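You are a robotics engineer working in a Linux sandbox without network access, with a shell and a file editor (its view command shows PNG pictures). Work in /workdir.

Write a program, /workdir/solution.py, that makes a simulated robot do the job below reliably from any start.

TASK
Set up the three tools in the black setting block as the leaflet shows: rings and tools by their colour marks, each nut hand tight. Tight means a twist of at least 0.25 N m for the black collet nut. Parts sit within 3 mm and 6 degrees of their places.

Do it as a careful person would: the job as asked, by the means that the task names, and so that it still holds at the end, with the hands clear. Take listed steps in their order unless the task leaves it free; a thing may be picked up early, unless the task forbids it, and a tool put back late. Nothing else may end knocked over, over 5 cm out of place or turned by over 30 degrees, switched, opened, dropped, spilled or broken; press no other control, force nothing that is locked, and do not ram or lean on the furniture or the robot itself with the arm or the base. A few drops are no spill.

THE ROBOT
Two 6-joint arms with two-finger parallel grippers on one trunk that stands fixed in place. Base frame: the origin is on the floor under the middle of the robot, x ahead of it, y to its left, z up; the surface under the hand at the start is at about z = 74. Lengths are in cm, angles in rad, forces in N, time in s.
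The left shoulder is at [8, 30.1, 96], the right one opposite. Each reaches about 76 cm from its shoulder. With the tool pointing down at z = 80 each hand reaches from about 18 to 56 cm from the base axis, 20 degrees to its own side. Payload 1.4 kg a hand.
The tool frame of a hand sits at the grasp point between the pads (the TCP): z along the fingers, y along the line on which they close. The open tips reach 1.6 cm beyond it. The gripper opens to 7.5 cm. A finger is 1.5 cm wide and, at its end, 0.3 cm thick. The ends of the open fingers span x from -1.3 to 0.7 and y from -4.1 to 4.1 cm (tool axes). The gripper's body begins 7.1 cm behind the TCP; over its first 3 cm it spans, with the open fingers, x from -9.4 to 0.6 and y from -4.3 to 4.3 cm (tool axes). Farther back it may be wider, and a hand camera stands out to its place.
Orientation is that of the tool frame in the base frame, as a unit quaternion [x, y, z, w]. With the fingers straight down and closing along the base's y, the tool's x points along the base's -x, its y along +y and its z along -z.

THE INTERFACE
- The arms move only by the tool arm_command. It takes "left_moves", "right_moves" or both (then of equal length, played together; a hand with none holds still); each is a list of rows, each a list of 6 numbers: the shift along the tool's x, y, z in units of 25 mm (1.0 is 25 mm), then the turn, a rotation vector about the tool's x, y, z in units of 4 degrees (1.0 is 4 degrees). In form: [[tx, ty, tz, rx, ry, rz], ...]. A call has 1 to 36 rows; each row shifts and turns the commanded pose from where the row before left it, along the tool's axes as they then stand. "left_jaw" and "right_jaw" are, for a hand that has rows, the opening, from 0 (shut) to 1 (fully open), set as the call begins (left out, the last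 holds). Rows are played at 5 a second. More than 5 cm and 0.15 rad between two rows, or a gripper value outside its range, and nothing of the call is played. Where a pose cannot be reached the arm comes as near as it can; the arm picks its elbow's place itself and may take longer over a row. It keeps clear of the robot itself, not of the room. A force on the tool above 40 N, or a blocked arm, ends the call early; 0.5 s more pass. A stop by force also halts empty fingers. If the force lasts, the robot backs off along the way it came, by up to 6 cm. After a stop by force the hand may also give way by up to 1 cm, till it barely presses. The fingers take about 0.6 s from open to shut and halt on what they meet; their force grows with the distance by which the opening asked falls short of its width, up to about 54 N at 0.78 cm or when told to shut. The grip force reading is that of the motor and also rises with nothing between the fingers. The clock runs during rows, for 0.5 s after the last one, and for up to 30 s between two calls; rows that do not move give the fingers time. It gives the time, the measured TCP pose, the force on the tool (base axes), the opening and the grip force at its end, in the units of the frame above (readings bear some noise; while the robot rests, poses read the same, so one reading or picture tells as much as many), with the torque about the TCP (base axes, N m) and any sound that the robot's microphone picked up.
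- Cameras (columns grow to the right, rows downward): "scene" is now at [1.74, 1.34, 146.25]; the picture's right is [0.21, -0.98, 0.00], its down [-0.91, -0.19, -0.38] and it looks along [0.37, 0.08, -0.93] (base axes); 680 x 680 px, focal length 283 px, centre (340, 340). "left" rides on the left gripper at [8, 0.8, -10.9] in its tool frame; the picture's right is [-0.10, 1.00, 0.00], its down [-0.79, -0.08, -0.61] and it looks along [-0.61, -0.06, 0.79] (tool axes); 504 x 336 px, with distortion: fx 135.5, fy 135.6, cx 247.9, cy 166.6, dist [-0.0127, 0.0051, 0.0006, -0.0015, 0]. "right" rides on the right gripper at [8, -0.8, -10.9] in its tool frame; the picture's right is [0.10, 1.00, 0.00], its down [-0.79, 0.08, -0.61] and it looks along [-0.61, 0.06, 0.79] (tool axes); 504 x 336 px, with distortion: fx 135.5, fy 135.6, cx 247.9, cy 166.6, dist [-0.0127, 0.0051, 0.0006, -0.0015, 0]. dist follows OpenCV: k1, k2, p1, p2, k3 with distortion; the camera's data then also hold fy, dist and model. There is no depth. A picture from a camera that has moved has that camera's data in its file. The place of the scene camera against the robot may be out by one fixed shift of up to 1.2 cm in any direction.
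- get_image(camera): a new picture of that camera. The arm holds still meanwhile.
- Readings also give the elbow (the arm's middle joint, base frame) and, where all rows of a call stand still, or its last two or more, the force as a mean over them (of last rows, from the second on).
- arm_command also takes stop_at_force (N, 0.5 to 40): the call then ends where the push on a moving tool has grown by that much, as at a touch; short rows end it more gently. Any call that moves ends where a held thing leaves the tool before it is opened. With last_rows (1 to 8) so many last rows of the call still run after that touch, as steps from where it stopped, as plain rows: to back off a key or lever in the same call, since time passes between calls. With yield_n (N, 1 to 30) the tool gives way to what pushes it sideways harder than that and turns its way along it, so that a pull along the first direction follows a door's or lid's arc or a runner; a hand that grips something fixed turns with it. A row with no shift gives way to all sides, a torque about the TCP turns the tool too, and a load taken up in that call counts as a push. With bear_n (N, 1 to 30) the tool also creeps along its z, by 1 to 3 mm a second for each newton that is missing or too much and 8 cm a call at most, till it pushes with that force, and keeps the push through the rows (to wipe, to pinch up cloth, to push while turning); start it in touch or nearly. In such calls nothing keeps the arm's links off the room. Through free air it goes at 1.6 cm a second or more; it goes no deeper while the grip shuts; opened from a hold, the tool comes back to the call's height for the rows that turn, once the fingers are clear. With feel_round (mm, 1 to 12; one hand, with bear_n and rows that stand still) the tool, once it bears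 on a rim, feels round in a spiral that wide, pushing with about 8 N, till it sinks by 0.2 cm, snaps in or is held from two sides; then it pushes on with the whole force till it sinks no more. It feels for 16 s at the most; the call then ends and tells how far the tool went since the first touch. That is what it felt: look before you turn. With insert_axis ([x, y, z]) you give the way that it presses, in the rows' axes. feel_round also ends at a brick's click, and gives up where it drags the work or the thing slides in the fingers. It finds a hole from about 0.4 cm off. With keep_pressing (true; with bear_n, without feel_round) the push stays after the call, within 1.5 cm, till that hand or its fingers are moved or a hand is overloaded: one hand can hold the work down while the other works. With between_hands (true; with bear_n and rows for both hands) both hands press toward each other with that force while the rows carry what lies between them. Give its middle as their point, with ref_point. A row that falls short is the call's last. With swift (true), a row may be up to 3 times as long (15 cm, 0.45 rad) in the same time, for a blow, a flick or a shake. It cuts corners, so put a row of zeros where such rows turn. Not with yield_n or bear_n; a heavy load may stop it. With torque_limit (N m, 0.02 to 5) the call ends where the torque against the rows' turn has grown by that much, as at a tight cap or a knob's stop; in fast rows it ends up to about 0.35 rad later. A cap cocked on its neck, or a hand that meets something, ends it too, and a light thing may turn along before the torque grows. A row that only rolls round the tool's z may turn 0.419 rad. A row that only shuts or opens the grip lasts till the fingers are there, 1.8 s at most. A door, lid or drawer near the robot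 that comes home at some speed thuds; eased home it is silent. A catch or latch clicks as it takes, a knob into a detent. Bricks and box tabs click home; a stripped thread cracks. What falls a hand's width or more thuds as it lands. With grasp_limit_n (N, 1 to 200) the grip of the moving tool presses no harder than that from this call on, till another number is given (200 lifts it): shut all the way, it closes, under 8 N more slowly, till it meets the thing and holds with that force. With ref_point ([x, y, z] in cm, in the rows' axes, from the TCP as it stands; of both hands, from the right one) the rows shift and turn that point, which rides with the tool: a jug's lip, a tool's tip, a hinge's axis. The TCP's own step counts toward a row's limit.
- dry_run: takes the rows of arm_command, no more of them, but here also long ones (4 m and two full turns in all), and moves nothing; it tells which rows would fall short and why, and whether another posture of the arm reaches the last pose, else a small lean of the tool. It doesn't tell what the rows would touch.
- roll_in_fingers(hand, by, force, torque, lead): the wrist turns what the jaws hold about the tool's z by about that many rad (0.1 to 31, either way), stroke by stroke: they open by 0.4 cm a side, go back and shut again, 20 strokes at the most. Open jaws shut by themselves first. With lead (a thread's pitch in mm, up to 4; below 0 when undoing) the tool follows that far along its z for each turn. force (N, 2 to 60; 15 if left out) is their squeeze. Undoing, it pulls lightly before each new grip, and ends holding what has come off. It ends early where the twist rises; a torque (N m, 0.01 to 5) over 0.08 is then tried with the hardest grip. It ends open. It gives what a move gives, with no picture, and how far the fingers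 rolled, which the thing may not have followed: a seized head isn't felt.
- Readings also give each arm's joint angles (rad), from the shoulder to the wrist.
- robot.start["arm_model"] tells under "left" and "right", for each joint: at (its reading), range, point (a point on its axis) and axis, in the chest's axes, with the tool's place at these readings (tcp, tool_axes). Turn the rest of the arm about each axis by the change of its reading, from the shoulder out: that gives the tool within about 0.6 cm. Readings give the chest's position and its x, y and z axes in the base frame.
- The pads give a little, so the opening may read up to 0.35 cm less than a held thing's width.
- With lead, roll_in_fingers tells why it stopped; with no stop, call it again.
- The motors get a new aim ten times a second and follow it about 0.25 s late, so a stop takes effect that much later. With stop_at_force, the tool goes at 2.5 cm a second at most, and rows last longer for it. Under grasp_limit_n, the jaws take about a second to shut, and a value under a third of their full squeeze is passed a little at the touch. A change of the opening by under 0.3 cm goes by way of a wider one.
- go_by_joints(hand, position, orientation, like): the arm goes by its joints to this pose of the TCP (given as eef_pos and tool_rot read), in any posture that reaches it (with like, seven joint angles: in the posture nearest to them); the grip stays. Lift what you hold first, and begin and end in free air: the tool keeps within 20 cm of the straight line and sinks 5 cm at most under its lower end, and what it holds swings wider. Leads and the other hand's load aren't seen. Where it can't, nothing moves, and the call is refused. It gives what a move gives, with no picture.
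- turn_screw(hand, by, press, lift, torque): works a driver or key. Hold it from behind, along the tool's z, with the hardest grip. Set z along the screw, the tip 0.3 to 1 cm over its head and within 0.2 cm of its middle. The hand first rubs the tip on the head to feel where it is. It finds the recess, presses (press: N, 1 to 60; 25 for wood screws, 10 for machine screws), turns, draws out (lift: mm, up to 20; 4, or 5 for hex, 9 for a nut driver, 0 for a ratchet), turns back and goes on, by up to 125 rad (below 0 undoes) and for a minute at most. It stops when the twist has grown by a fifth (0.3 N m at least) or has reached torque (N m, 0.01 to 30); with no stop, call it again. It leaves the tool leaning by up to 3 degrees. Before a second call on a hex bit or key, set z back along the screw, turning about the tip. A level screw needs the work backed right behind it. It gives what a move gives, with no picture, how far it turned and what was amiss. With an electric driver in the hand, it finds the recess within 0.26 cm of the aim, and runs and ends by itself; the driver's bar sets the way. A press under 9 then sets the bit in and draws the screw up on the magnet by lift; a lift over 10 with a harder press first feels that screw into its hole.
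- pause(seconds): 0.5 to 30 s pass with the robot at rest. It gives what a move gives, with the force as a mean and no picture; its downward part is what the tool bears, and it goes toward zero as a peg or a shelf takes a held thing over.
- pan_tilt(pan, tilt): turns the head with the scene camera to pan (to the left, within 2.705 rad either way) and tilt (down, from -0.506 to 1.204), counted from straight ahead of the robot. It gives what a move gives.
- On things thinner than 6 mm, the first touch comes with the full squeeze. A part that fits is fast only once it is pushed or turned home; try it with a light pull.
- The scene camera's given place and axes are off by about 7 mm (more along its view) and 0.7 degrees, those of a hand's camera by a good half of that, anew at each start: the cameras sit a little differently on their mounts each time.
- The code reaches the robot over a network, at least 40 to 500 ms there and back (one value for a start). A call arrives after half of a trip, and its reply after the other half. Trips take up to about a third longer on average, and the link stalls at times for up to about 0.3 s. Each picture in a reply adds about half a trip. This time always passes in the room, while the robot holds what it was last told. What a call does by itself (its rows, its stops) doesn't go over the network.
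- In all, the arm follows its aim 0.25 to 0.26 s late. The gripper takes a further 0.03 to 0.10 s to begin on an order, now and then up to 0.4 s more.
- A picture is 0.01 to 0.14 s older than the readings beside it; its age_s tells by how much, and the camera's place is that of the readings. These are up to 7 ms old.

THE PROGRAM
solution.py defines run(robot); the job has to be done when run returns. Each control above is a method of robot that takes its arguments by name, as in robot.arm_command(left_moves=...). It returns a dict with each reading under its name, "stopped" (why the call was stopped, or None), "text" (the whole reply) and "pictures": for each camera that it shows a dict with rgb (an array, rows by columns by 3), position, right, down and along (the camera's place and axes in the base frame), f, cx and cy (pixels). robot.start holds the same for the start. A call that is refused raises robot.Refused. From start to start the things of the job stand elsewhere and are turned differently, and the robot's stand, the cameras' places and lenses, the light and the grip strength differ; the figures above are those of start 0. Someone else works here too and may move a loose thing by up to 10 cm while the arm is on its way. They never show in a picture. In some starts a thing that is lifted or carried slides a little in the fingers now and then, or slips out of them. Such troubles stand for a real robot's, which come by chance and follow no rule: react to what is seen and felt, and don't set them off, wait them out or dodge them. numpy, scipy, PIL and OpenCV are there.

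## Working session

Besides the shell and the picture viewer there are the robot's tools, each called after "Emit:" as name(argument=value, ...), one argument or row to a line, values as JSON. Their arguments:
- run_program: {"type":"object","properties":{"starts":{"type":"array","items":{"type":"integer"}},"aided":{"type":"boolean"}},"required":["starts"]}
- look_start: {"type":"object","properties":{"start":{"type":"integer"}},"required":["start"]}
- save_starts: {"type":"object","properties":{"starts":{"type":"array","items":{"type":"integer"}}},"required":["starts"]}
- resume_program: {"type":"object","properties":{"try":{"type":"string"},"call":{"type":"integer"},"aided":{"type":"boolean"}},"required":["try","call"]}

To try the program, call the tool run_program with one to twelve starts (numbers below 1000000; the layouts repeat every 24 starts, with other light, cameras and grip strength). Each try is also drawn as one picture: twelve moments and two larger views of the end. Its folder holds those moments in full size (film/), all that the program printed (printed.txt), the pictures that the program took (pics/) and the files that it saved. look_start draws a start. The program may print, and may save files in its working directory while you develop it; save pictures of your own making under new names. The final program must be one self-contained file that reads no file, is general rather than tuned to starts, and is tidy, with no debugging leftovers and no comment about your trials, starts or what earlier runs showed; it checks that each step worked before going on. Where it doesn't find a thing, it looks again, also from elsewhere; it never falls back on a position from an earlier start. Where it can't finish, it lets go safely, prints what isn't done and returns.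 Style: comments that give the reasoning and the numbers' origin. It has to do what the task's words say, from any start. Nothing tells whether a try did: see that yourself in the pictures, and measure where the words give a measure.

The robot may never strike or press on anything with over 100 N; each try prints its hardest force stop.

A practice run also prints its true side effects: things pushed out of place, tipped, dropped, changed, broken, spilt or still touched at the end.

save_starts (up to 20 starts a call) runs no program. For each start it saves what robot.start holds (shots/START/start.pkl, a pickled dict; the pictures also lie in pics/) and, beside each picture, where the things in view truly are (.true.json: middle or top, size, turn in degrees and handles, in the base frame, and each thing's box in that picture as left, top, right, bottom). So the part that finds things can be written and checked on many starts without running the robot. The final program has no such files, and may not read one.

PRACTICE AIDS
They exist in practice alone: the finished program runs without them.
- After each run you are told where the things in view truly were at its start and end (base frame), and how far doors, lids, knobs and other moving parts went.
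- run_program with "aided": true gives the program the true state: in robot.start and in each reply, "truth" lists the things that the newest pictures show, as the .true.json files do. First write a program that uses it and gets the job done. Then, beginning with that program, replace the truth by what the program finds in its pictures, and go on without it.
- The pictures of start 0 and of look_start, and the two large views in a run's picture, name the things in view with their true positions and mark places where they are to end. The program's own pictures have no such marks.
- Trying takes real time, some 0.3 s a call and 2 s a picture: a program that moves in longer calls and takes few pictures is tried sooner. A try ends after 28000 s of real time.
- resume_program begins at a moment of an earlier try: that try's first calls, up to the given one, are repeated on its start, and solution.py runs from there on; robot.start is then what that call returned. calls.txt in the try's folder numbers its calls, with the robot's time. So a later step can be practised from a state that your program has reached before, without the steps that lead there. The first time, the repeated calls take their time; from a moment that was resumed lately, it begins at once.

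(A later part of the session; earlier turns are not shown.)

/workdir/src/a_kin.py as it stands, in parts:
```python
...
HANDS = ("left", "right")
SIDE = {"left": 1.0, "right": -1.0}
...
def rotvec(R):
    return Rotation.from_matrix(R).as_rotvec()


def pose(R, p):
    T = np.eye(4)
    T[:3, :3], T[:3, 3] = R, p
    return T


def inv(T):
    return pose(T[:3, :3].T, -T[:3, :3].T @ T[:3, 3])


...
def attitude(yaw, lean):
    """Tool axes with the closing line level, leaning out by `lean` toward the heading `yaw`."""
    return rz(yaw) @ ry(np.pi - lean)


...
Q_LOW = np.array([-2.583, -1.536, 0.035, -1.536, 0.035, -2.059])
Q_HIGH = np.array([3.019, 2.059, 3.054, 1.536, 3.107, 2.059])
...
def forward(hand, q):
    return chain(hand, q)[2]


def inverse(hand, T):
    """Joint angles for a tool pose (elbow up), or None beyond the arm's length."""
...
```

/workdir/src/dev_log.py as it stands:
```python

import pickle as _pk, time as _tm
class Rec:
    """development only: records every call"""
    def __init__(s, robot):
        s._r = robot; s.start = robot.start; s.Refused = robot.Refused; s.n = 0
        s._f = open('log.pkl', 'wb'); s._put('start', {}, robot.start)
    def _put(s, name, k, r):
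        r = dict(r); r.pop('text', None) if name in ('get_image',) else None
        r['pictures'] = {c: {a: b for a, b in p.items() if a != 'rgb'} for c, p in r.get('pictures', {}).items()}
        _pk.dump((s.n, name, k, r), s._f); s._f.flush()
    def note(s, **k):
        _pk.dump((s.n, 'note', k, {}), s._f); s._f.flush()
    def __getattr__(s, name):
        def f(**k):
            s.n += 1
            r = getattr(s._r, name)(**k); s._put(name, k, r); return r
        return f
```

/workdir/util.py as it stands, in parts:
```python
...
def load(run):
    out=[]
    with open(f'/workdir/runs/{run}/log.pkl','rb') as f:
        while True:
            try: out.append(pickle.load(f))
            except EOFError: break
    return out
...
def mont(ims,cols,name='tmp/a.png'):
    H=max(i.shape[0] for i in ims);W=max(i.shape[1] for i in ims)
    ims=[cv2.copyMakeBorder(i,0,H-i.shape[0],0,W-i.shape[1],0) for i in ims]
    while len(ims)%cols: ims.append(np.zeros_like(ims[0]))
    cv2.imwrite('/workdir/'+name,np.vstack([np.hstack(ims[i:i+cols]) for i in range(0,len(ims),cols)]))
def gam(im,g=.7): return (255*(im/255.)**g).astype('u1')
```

View /workdir/start0/pics/000_scene.png

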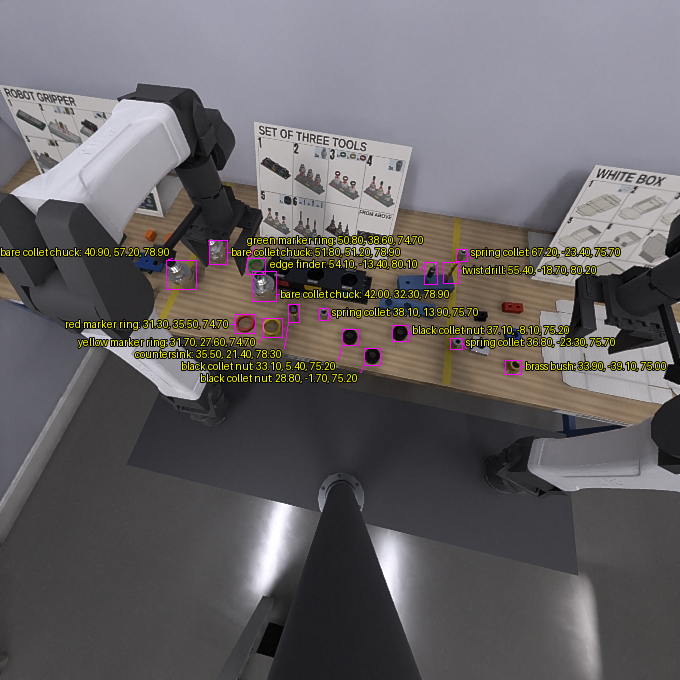

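```bash
cd /workdir; ls runs runs/004_start0/pics runs/006_start0/pics runs/007_start0/pics; cat shots/0/pics/000_scene.true.json | python3 -c "
import json,sys
d=json.load(sys.stdin)
for t in (d if isinstance(d,list) else d.get('things',d)): print(t)
"; cat mont.py crop.py
```

```text
runs:
003_start1
004_start0
005_start0
005_start11
005_start7
006_start0
007_start0

runs/004_start0/pics:
000_left.json
000_left.png
000_right.json
000_right.png
000_scene.json
000_scene.png
002_left.json
002_left.png
004_left.json
004_left.png
007_left.json
007_left.png
009_left.json
009_left.png
011_left.json
011_left.png
014_left.json
014_left.png
016_left.json
016_left.png
020_left.json
020_left.png
022_left.json
022_left.png
024_left.json
024_left.png
028_right.json
028_right.png
030_right.json
030_right.png
034_right.json
034_right.png
037_right.json
037_right.png
039_scene.json
039_scene.png

runs/006_start0/pics:
000_left.json
000_left.png
000_right.json
000_right.png
000_scene.json
000_scene.png
003_right.json
003_right.png
004_left.json
004_left.png
007_right.json
007_right.png
008_left.json
008_left.png
010_right.json
010_right.png
011_left.json
011_left.png
014_right.json
014_right.png
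016_right.json
016_right.png
018_right.json
018_right.png
021_right.json
021_right.png

runs/007_start0/pics:
000_left.json
000_left.png
000_right.json
000_right.png
000_scene.json
000_scene.png
003_right.json
003_right.png
006_right.json
006_right.png
008_right.json
008_right.png
010_right.json
010_right.png
015_scene.json
015_scene.png
{'name': 'bare collet chuck', 'centre': [42.0, 32.3, 78.9], 'size': [6.3, 5.3, 9.8], 'yaw': -50.0, 'tilt': 0, 'foot_top_z': [74.0, 83.8], 'box': [252, 271, 276, 301]}
{'name': 'red marker ring', 'centre': [31.3, 35.5, 74.7], 'size': [5.3, 5.3, 1.4], 'yaw': -123.0, 'tilt': 0, 'foot_top_z': [74.0, 75.4], 'box': [235, 314, 255, 333]}
{'name': 'spring collet', 'centre': [36.8, -23.3, 75.7], 'size': [2.5, 2.5, 3.4], 'yaw': 47.0, 'tilt': 0, 'foot_top_z': [74.0, 77.4], 'box': [450, 338, 462, 349]}
{'name': 'twist drill', 'centre': [55.4, -18.7, 80.2], 'size': [1.2, 1.2, 11.4], 'yaw': 14.0, 'tilt': 0, 'foot_top_z': [74.5, 85.9], 'box': [443, 262, 458, 283]}
{'name': 'bare collet chuck', 'centre': [51.8, 51.2, 78.9], 'size': [6.3, 5.3, 9.8], 'yaw': 7.0, 'tilt': 0, 'foot_top_z': [74.0, 83.8], 'box': [209, 240, 227, 264]}
{'name': 'yellow marker ring', 'centre': [31.7, 27.6, 74.7], 'size': [5.3, 5.3, 1.4], 'yaw': 179.0, 'tilt': 0, 'foot_top_z': [74.0, 75.4], 'box': [262, 318, 282, 337]}
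{'name': 'spring collet', 'centre': [38.1, 13.9, 75.7], 'size': [2.5, 2.5, 3.4], 'yaw': -164.0, 'tilt': 0, 'foot_top_z': [74.0, 77.4], 'box': [319, 308, 328, 320]}
{'name': 'countersink', 'centre': [35.5, 21.4, 78.3], 'size': [2.5, 2.5, 8.5], 'yaw': 43.0, 'tilt': 0, 'foot_top_z': [74.0, 82.5], 'box': [288, 304, 299, 322]}
{'name': 'bare collet chuck', 'centre': [40.9, 57.2, 78.9], 'size': [6.3, 5.3, 9.8], 'yaw': -52.0, 'tilt': 0, 'foot_top_z': [74.0, 83.8], 'box': [166, 260, 196, 289]}
{'name': 'green marker ring', 'centre': [50.8, 38.6, 74.7], 'size': [5.3, 5.3, 1.4], 'yaw': 73.0, 'tilt': 0, 'foot_top_z': [74.0, 75.4], 'box': [247, 258, 265, 274]}
{'name': 'spring collet', 'centre': [67.2, -23.4, 75.7], 'size': [2.5, 2.5, 3.4], 'yaw': -154.0, 'tilt': 0, 'foot_top_z': [74.0, 77.4], 'box': [456, 249, 467, 261]}
{'name': 'edge finder', 'centre': [54.1, -13.4, 80.1], 'size': [1.8, 1.8, 11.2], 'yaw': 14.0, 'tilt': 0, 'foot_top_z': [74.5, 85.7], 'box': [424, 262, 437, 284]}
{'name': 'black collet nut', 'centre': [33.1, 5.4, 75.2], 'size': [4.2, 4.2, 2.3], 'yaw': -90.0, 'tilt': 0, 'foot_top_z': [74.0, 76.3], 'box': [342, 329, 358, 345]}
{'name': 'black collet nut', 'centre': [28.8, -1.7, 75.2], 'size': [4.2, 4.2, 2.3], 'yaw': -47.0, 'tilt': 0, 'foot_top_z': [74.0, 76.3], 'box': [364, 348, 380, 365]}
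{'name': 'black collet nut', 'centre': [37.1, -8.1, 75.2], 'size': [4.2, 4.2, 2.3], 'yaw': 96.0, 'tilt': 0, 'foot_top_z': [74.0, 76.3], 'box': [392, 325, 408, 341]}
{'name': 'brass bush', 'centre': [33.9, -39.1, 75.0], 'size': [3.8, 3.8, 2.0], 'yaw': -90.0, 'tilt': 0, 'foot_top_z': [74.0, 76.0], 'box': [505, 360, 521, 374]}
import sys,cv2,numpy as np
out=sys.argv[1]; cols=int(sys.argv[2]); s=float(sys.argv[3]); fs=sys.argv[4:]
ims=[]
for f in fs:
    im=cv2.imread(f); im=cv2.resize(im,None,fx=s,fy=s,interpolation=cv2.INTER_CUBIC if s>1 else cv2.INTER_AREA)
    cv2.putText(im,f.split('/')[-1][:-4],(5,15),0,.5,(0,255,255),1); ims.append(im)
H=max(i.shape[0] for i in ims);W=max(i.shape[1] for i in ims)
ims=[cv2.copyMakeBorder(i,0,H-i.shape[0],0,W-i.shape[1],0) for i in ims]
while len(ims)%cols: ims.append(np.zeros_like(ims[0]))
cv2.imwrite(out,np.vstack([np.hstack(ims[i:i+cols]) for i in range(0,len(ims),cols)]))
import sys,cv2
p=sys.argv[1]; x0,y0,x1,y1,s=map(int,sys.argv[2:7]); out=sys.argv[7]
im=cv2.imread(p)[y0:y1,x0:x1]
cv2.imwrite(out,cv2.resize(im,None,fx=s,fy=s,interpolation=cv2.INTER_CUBIC))
```

```bash
cd /workdir; python3 -c "
from util import *
fs=sorted(glob.glob('runs/004_start0/pics/*.png'))
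print(fs)
ims=[gam(cv2.imread(f)) for f in fs if 'scene' not in f][2:]
mont(ims,3)
"
```

```text
['runs/004_start0/pics/000_left.png', 'runs/004_start0/pics/000_right.png', 'runs/004_start0/pics/000_scene.png', 'runs/004_start0/pics/002_left.png', 'runs/004_start0/pics/004_left.png', 'runs/004_start0/pics/007_left.png', 'runs/004_start0/pics/009_left.png', 'runs/004_start0/pics/011_left.png', 'runs/004_start0/pics/014_left.png', 'runs/004_start0/pics/016_left.png', 'runs/004_start0/pics/020_left.png', 'runs/004_start0/pics/022_left.png', 'runs/004_start0/pics/024_left.png', 'runs/004_start0/pics/028_right.png', 'runs/004_start0/pics/030_right.png', 'runs/004_start0/pics/034_right.png', 'runs/004_start0/pics/037_right.png', 'runs/004_start0/pics/039_scene.png']
```

View /workdir/tmp/a.png

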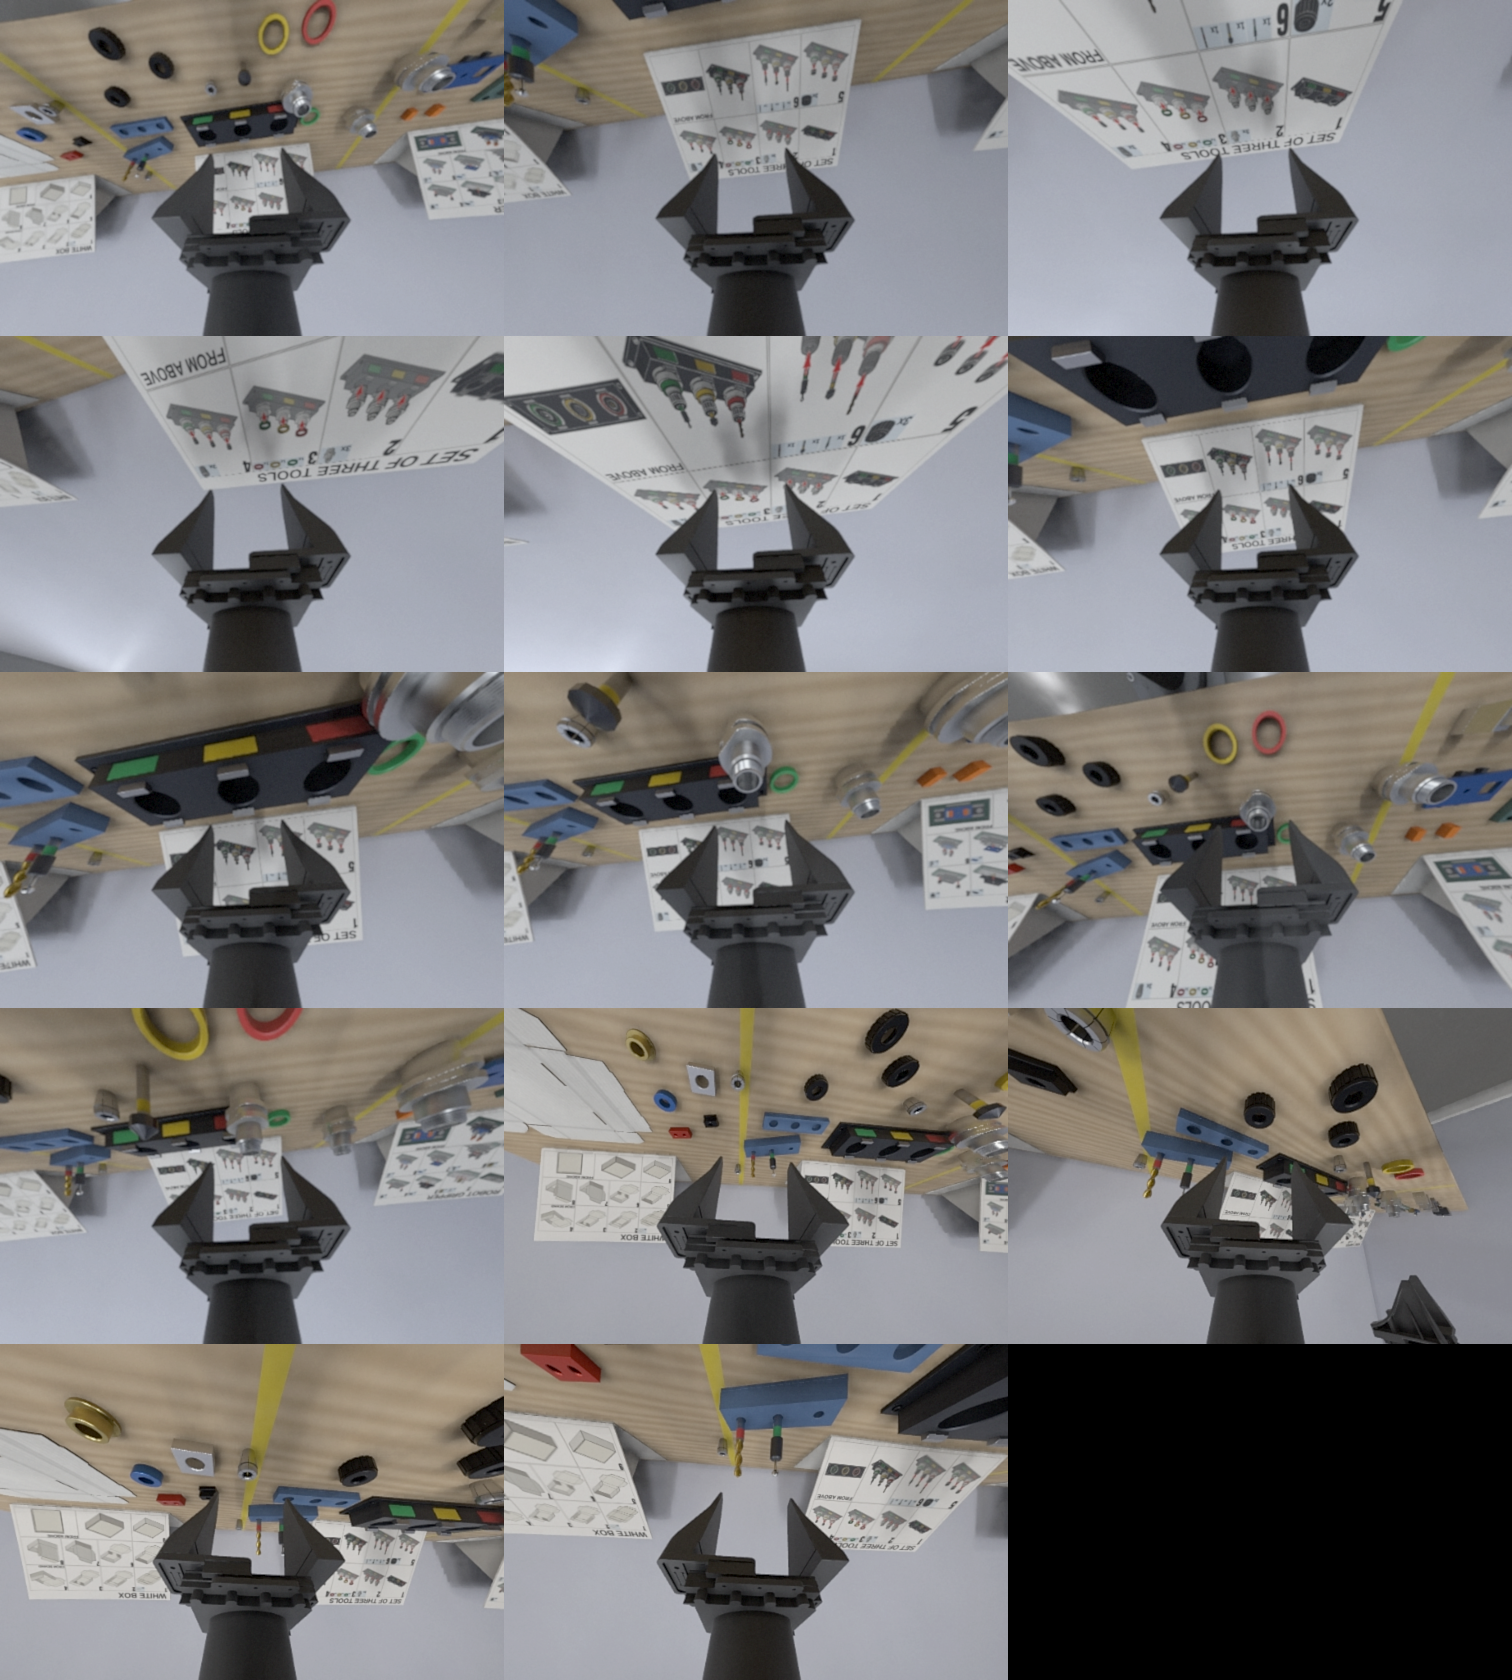

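```bash
cd /workdir; cat t2.py; python3 -c "
from util import *
ims=[]
for f in ['runs/006_start0/pics/004_left.png','runs/006_start0/pics/008_left.png','runs/006_start0/pics/011_left.png','runs/004_start0/pics/009_left.png']:
    im=gam(cv2.imread(f)[135:300,140:365],.5); ims.append(cv2.resize(im,None,fx=4,fy=4,interpolation=cv2.INTER_CUBIC))
mont(ims,2)
"
```

```text
from util import *
from scipy.optimize import least_squares
np.set_printoptions(precision=2,linewidth=200,formatter={'float':lambda x:'%6.2f'%x})
out=pickle.load(open('tmp/ba.pkl','rb'))
def grav(h,q):
    P,A,T=chain(h,q); coms=[P[1],(P[1]+P[2])/2,(P[2]+P[3])/2,(P[3]+P[4])/2,P[4],P[4]+T[:3,2]*7+T[:3,0]*1]; m=[0,1.5,1.0,.45,.35,.75]
    return np.array([sum(np.cross(coms[k]-P[j],[0,0,-9.81*m[k]])@A[j] for k in range(j,6))/100 for j in range(6)])
for run,(p,S) in out.items():
  for h in HANDS:
    D=[];prev=None
    for s in S:
        if s['cam']!=h: continue
        q=inverse(h,s['T']); s['qq']=q; s['dir']=np.zeros(6) if prev is None else np.clip((q-prev)/.02,-1,1); prev=q; s['g']=grav(h,q)
        sd=np.sqrt(np.diag(np.linalg.inv(s['H']+1e-6*np.eye(6))))*.3
        if np.degrees(sd[:3].max())<.13: D.append(s)
    X0=inv(D[0]['T'])@D[0]['C']
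    for name in('offs','offs+base','offs+grav','offs+grav+back','offs+base+grav+back','offs+gain+grav'):
        def err(x):
            r=[]
            for s in D:
                q=s['qq']+x[:6]
                if 'grav' in name: q=q+x[18:24]*s['g']
                if 'back' in name: q=q+x[24:30]*s['dir']
                if 'gain' in name: q=q+x[24:30]*(s['qq']-[.4,.3,1.5,.9,1.57,0])
                T=forward(h,q)@pose(rot(x[6:9]),x[9:12])
                if 'base' in name: T=pose(np.eye(3),[6,30*SIDE[h],96])@pose(rot(x[12:15]),x[15:18])@pose(np.eye(3),[-6,-30*SIDE[h],-96])@T
                Tt=s['E']@inv(X0)
                C=T@X0
                r.append(np.r_[np.degrees(rotvec(C[:3,:3]@s['E'][:3,:3].T)),C[:3,3]-s['E'][:3,3],T[:3,3]-Tt[:3,3]])
            return np.array(r)
        sg=np.r_[[.05]*6,[.05]*3,[1]*3,[.02]*3,[1]*3,[.02]*6,[.02]*6]
        r=least_squares(lambda x:np.r_[(err(x)[:,[0,1,2,6,7,8]]/[.15,.15,.15,.05,.05,.05]).ravel(),x/sg],np.zeros(30),x_scale=sg,loss='soft_l1'); x=r.x; e=err(x)
        print(run[4:],h,len(D),'%-20s'%name,'rms',np.sqrt((e**2).mean(0))[[0,1,2,6,7,8]])
        if name in('offs+grav+back',): print('      d',np.degrees(x[:6]),'X',np.degrees(x[6:9]),x[9:12],'\n      g',np.degrees(x[18:24]),'b',np.degrees(x[24:30]))
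```

View /workdir/tmp/a.png

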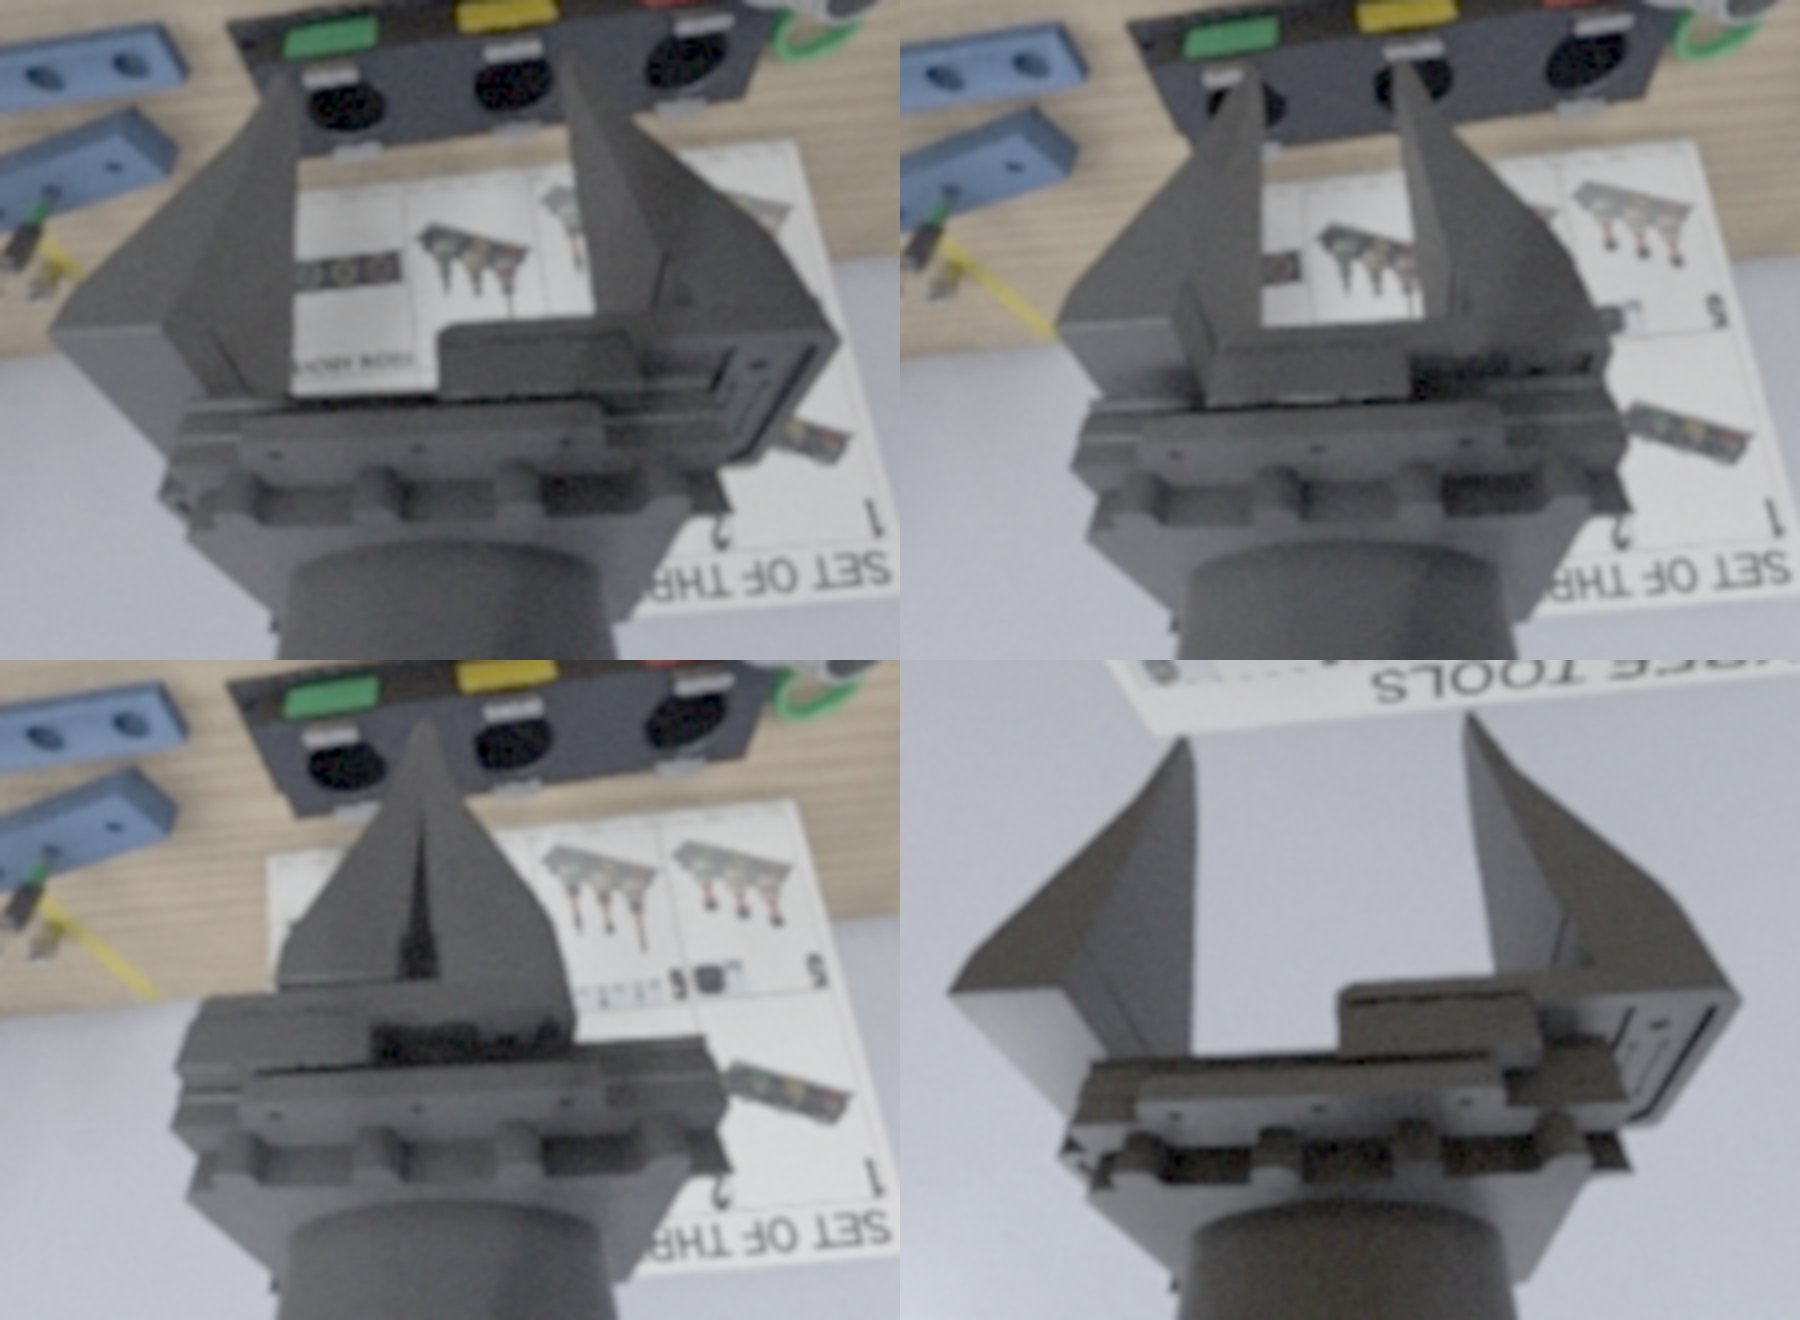

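```bash
cd /workdir; python3 - <<'E'
from util import *
for s in range(24):
    T={}
    for c in('scene','left','right'):
        d=json.load(open(f'shots/{s}/pics/000_{c}.true.json'))
        for t in (d if isinstance(d,list) else d['things']): T[(t['name'],tuple(t['centre']))]=t
    st=pickle.load(open(f'shots/{s}/start.pkl','rb'))
    ab={'bare collet chuck':'K','spring collet':'c','black collet nut':'n','twist drill':'D','edge finder':'E','countersink':'S','red marker ring':'r','yellow marker ring':'y','green marker ring':'g'}
    L=sorted((ab[n],c) for n,c in T if n in ab)
    print(s,min(t['foot_top_z'][0] for t in T.values()),' '.join('%s%d,%d'%(a,round(c[0]),round(c[1])) for a,c in L))
print(st.keys())
E
```

```text
0 74.0 D55,-19 E54,-13 K41,57 K42,32 K52,51 S36,21 c37,-23 c38,14 c67,-23 g51,39 n29,-2 n33,5 n37,-8 r31,36 y32,28
1 74.0 D53,-17 E54,-12 K31,24 K51,47 K67,46 S62,-14 c29,15 c37,5 c38,16 g41,54 n31,6 n37,-9 n39,-20 r33,40 y41,27
2 74.0 D55,-41 E54,-36 K45,25 K57,-2 K67,27 S31,-14 c36,-46 c38,-52 c61,-50 g31,22 n30,-34 n38,-38 n41,-9 r40,13 y34,2
3 74.0 D63,-40 E63,-35 K44,-13 K46,25 K58,28 S49,-50 c41,-35 c56,-34 c63,-22 g36,22 n34,-20 n35,-9 n41,-26 r49,15 y40,3
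4 74.0 D53,-21 E53,-16 K41,23 K48,31 K56,18 S67,-21 c33,-5 c42,-32 c61,-27 g34,32 n36,-20 n38,-12 n39,-4 r32,19 y42,6
5 74.0 D64,-27 E64,-22 K36,20 K56,40 K56,28 S61,7 c44,-36 c44,-16 c54,-29 g42,36 n36,3 n41,-26 n45,-1 r45,25 y46,7
6 74.0 D62,-17 E63,-11 K36,23 K52,34 K65,51 S36,-22 c31,-17 c33,4 c40,12 g41,45 n41,-1 n42,-12 n43,-24 r38,34 y46,23
7 74.0 D67,-32 E69,-27 K56,30 K70,31 K75,42 S48,-29 c47,6 c48,-7 c56,-39 g44,41 n40,8 n42,-6 n45,-22 r40,25 y52,18
8 74.0 D57,-44 E58,-39 K35,-13 K58,33 K66,23 S49,-54 c40,-40 c51,-37 c52,-44 g40,20 n31,-44 n34,-22 n42,-25 r50,9 y38,0
9 74.0 D58,-50 E58,-44 K36,-14 K55,18 K58,9 S62,-15 c37,-48 c45,-26 c70,-44 g46,9 n36,-39 n38,-28 n43,-40 r37,10 y37,-5
10 74.0 D58,-34 E56,-29 K37,37 K58,14 K60,35 S60,2 c30,-4 c42,-17 c44,-41 g52,29 n33,-17 n34,-35 n38,-8 r40,18 y39,1
11 74.0 D57,-30 E58,-24 K44,25 K58,7 K63,21 S40,-12 c28,-19 c39,-27 c58,-50 g32,27 n33,-44 n34,-27 n39,-19 r34,15 y47,14
12 74.0 D68,-22 E68,-16 K52,32 K60,50 K75,37 S50,-31 c48,-19 c48,6 c69,7 g49,42 n39,-20 n41,-6 n41,5 r41,26 y51,16
13 74.0 D53,-33 E53,-27 K33,39 K50,27 K56,16 S29,-29 c33,-13 c40,-2 c41,3 g48,36 n27,-14 n35,-30 n41,-10 r33,22 y42,12
14 74.0 D62,-37 E63,-31 K44,27 K54,24 K57,36 S41,-19 c34,-22 c44,10 c48,-42 g35,28 n37,-35 n37,-7 n45,-12 r36,14 y38,1
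15 74.0 D66,-30 E66,-24 K48,29 K49,-6 K68,8 S72,-31 c43,-26 c47,-37 c50,-13 g52,38 n41,-10 n44,-18 n45,3 r43,19 y52,21
16 74.0 D61,-39 E62,-33 K40,-13 K62,2 K63,34 S41,-45 c32,-33 c41,-32 c45,7 g50,20 n33,-41 n34,-27 n41,-26 r38,12 y42,-3
17 74.0 D58,-22 E60,-17 K42,36 K57,47 K72,43 S40,19 c35,-26 c38,4 c41,-20 g64,36 n33,-2 n40,-13 n43,10 r45,26 y36,26
18 74.0 D63,-31 E62,-26 K54,39 K61,25 K64,14 S38,-17 c34,-7 c39,-24 c46,3 g40,39 n36,0 n42,-9 n45,-38 r48,26 y45,11
19 74.0 D59,-25 E58,-19 K52,41 K55,31 K62,-4 S76,-25 c43,0 c45,10 c57,-31 g34,46 n36,-10 n37,-2 n37,11 r36,32 y42,20
20 74.0 D63,-26 E63,-21 K38,36 K49,29 K60,24 S62,-1 c33,-9 c45,-21 c70,-27 g41,27 n37,-16 n41,-39 n46,-10 r38,19 y45,9
21 74.0 D61,-23 E63,-17 K37,48 K59,51 K62,20 S62,-6 c38,6 c45,7 c48,-25 g53,38 n36,-6 n41,12 n42,-13 r42,37 y42,25
22 74.0 D56,-42 E56,-36 K32,29 K44,36 K56,15 S30,-33 c29,-28 c35,-43 c62,-40 g46,26 n38,-11 n39,-21 n40,-43 r34,15 y45,13
23 74.0 D54,-20 E56,-15 K45,34 K46,23 K66,38 S59,15 c39,-21 c40,4 c41,10 g35,36 n29,-26 n33,-10 n41,-10 r33,23 y34,14
dict_keys(['stopped', 'text', 'time', 'left_eef_pos', 'left_tool_rot', 'left_wrist_force', 'left_ft_torque', 'left_opening', 'left_grip_force', 'left_joint angles', 'left_elbow', 'right_eef_pos', 'right_tool_rot', 'right_wrist_force', 'right_ft_torque', 'right_opening', 'right_grip_force', 'right_joint angles', 'right_elbow', 'chest position', 'chest axes', 'head pan, tilt', 'pictures', 'arm_model'])
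```

```bash
cd /workdir; cat > src/exp3.py <<'E'
def mkrows(Ts):
    return [[float(x) for x in np.r_[(inv(a)@b)[:3,3]/2.5,np.degrees(rotvec((inv(a)@b)[:3,:3]))/4]] for a,b in zip(Ts[:-1],Ts[1:])]
def run(robot):
    robot=Rec(robot); s=robot.start
    cmd={h:pose(Rotation.from_quat(s[h+'_tool_rot']).as_matrix(),s[h+'_eef_pos']) for h in HANDS}
    def go(goals,**k):
        qs={h:(inverse(h,cmd[h]),inverse(h,T)) for h,T in goals.items()}
        for h,(a,b) in qs.items(): assert b is not None and (b>Q_LOW).all() and (b<Q_HIGH).all(),(h,b)
        for n in range(2,37):
            t=np.linspace(0,1,n+1); paths={h:[forward(h,a+(b-a)*u) for u in t] for h,(a,b) in qs.items()}
            rows={h:np.array(mkrows(p)) for h,p in paths.items()}
            if all(np.linalg.norm(r[:,:3],axis=1).max()<1.6 and np.linalg.norm(r[:,3:],axis=1).max()<1.9 for r in rows.values()): break
        r=robot.arm_command(**{h+'_moves':v.tolist() for h,v in rows.items()},**k); cmd.update(goals); robot.note(cmd=dict(cmd))
        if r['stopped'] or 'short' in r['text']: print(r['text'])
    def at(h,p,yaw,lean): return pose(attitude(np.radians(yaw),np.radians(lean)),p)
    def both():
        for h in HANDS: robot.get_image(camera=h)
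    go({h:at(h,[46,48*SIDE[h],114],25*SIDE[h],72) for h in HANDS})
    robot.pan_tilt(pan=0.0,tilt=1.0); robot.get_image(camera='scene'); both()
    for jaw in (0.55,0.1):
        robot.arm_command(left_moves=[[0]*6]*3,right_moves=[[0]*6]*3,left_jaw=jaw,right_jaw=jaw); both()
    L=[((34,10,100),-30,8),((32,30,100),0,8),((34,52,100),30,8),((52,50,100),10,28),((56,30,100),0,25),((52,8,100),-15,28)]
    for i in range(6):
        a=L[i]; b=L[(2,1,0,5,4,3)[i]]
        go({'left':at('left',*a),'right':at('right',np.array(b[0])*[1,-1,1],-b[1],b[2])},left_jaw=1.0,right_jaw=1.0); both()
E
cat src/a_kin.py src/dev_log.py src/exp3.py > solution.py
python3 - <<'E'
from util import *
for p,y,l in [([46,48,114],25,72),((34,10,100),-30,8),((32,30,100),0,8),((34,52,100),30,8),((52,50,100),10,28),((56,30,100),0,25),((52,8,100),-15,28)]:
    print(inverse('left',pose(attitude(np.radians(y),np.radians(l)),p)))
E
```

```text
[-0.416 -0.175  1.842  0.218  1.59   0.006]
[0.615 0.325 1.352 1.326 1.583 0.09 ]
[-0.    -0.005  1.736  1.271  1.571 -0.   ]
[-0.658  0.376  1.282  1.345  1.552 -0.133]
[-0.43   0.685  0.849  1.132  1.452 -0.227]
[-0.     0.752  0.721  1.232  1.571 -0.   ]
[0.461 0.735 0.764 1.162 1.664 0.177]
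```

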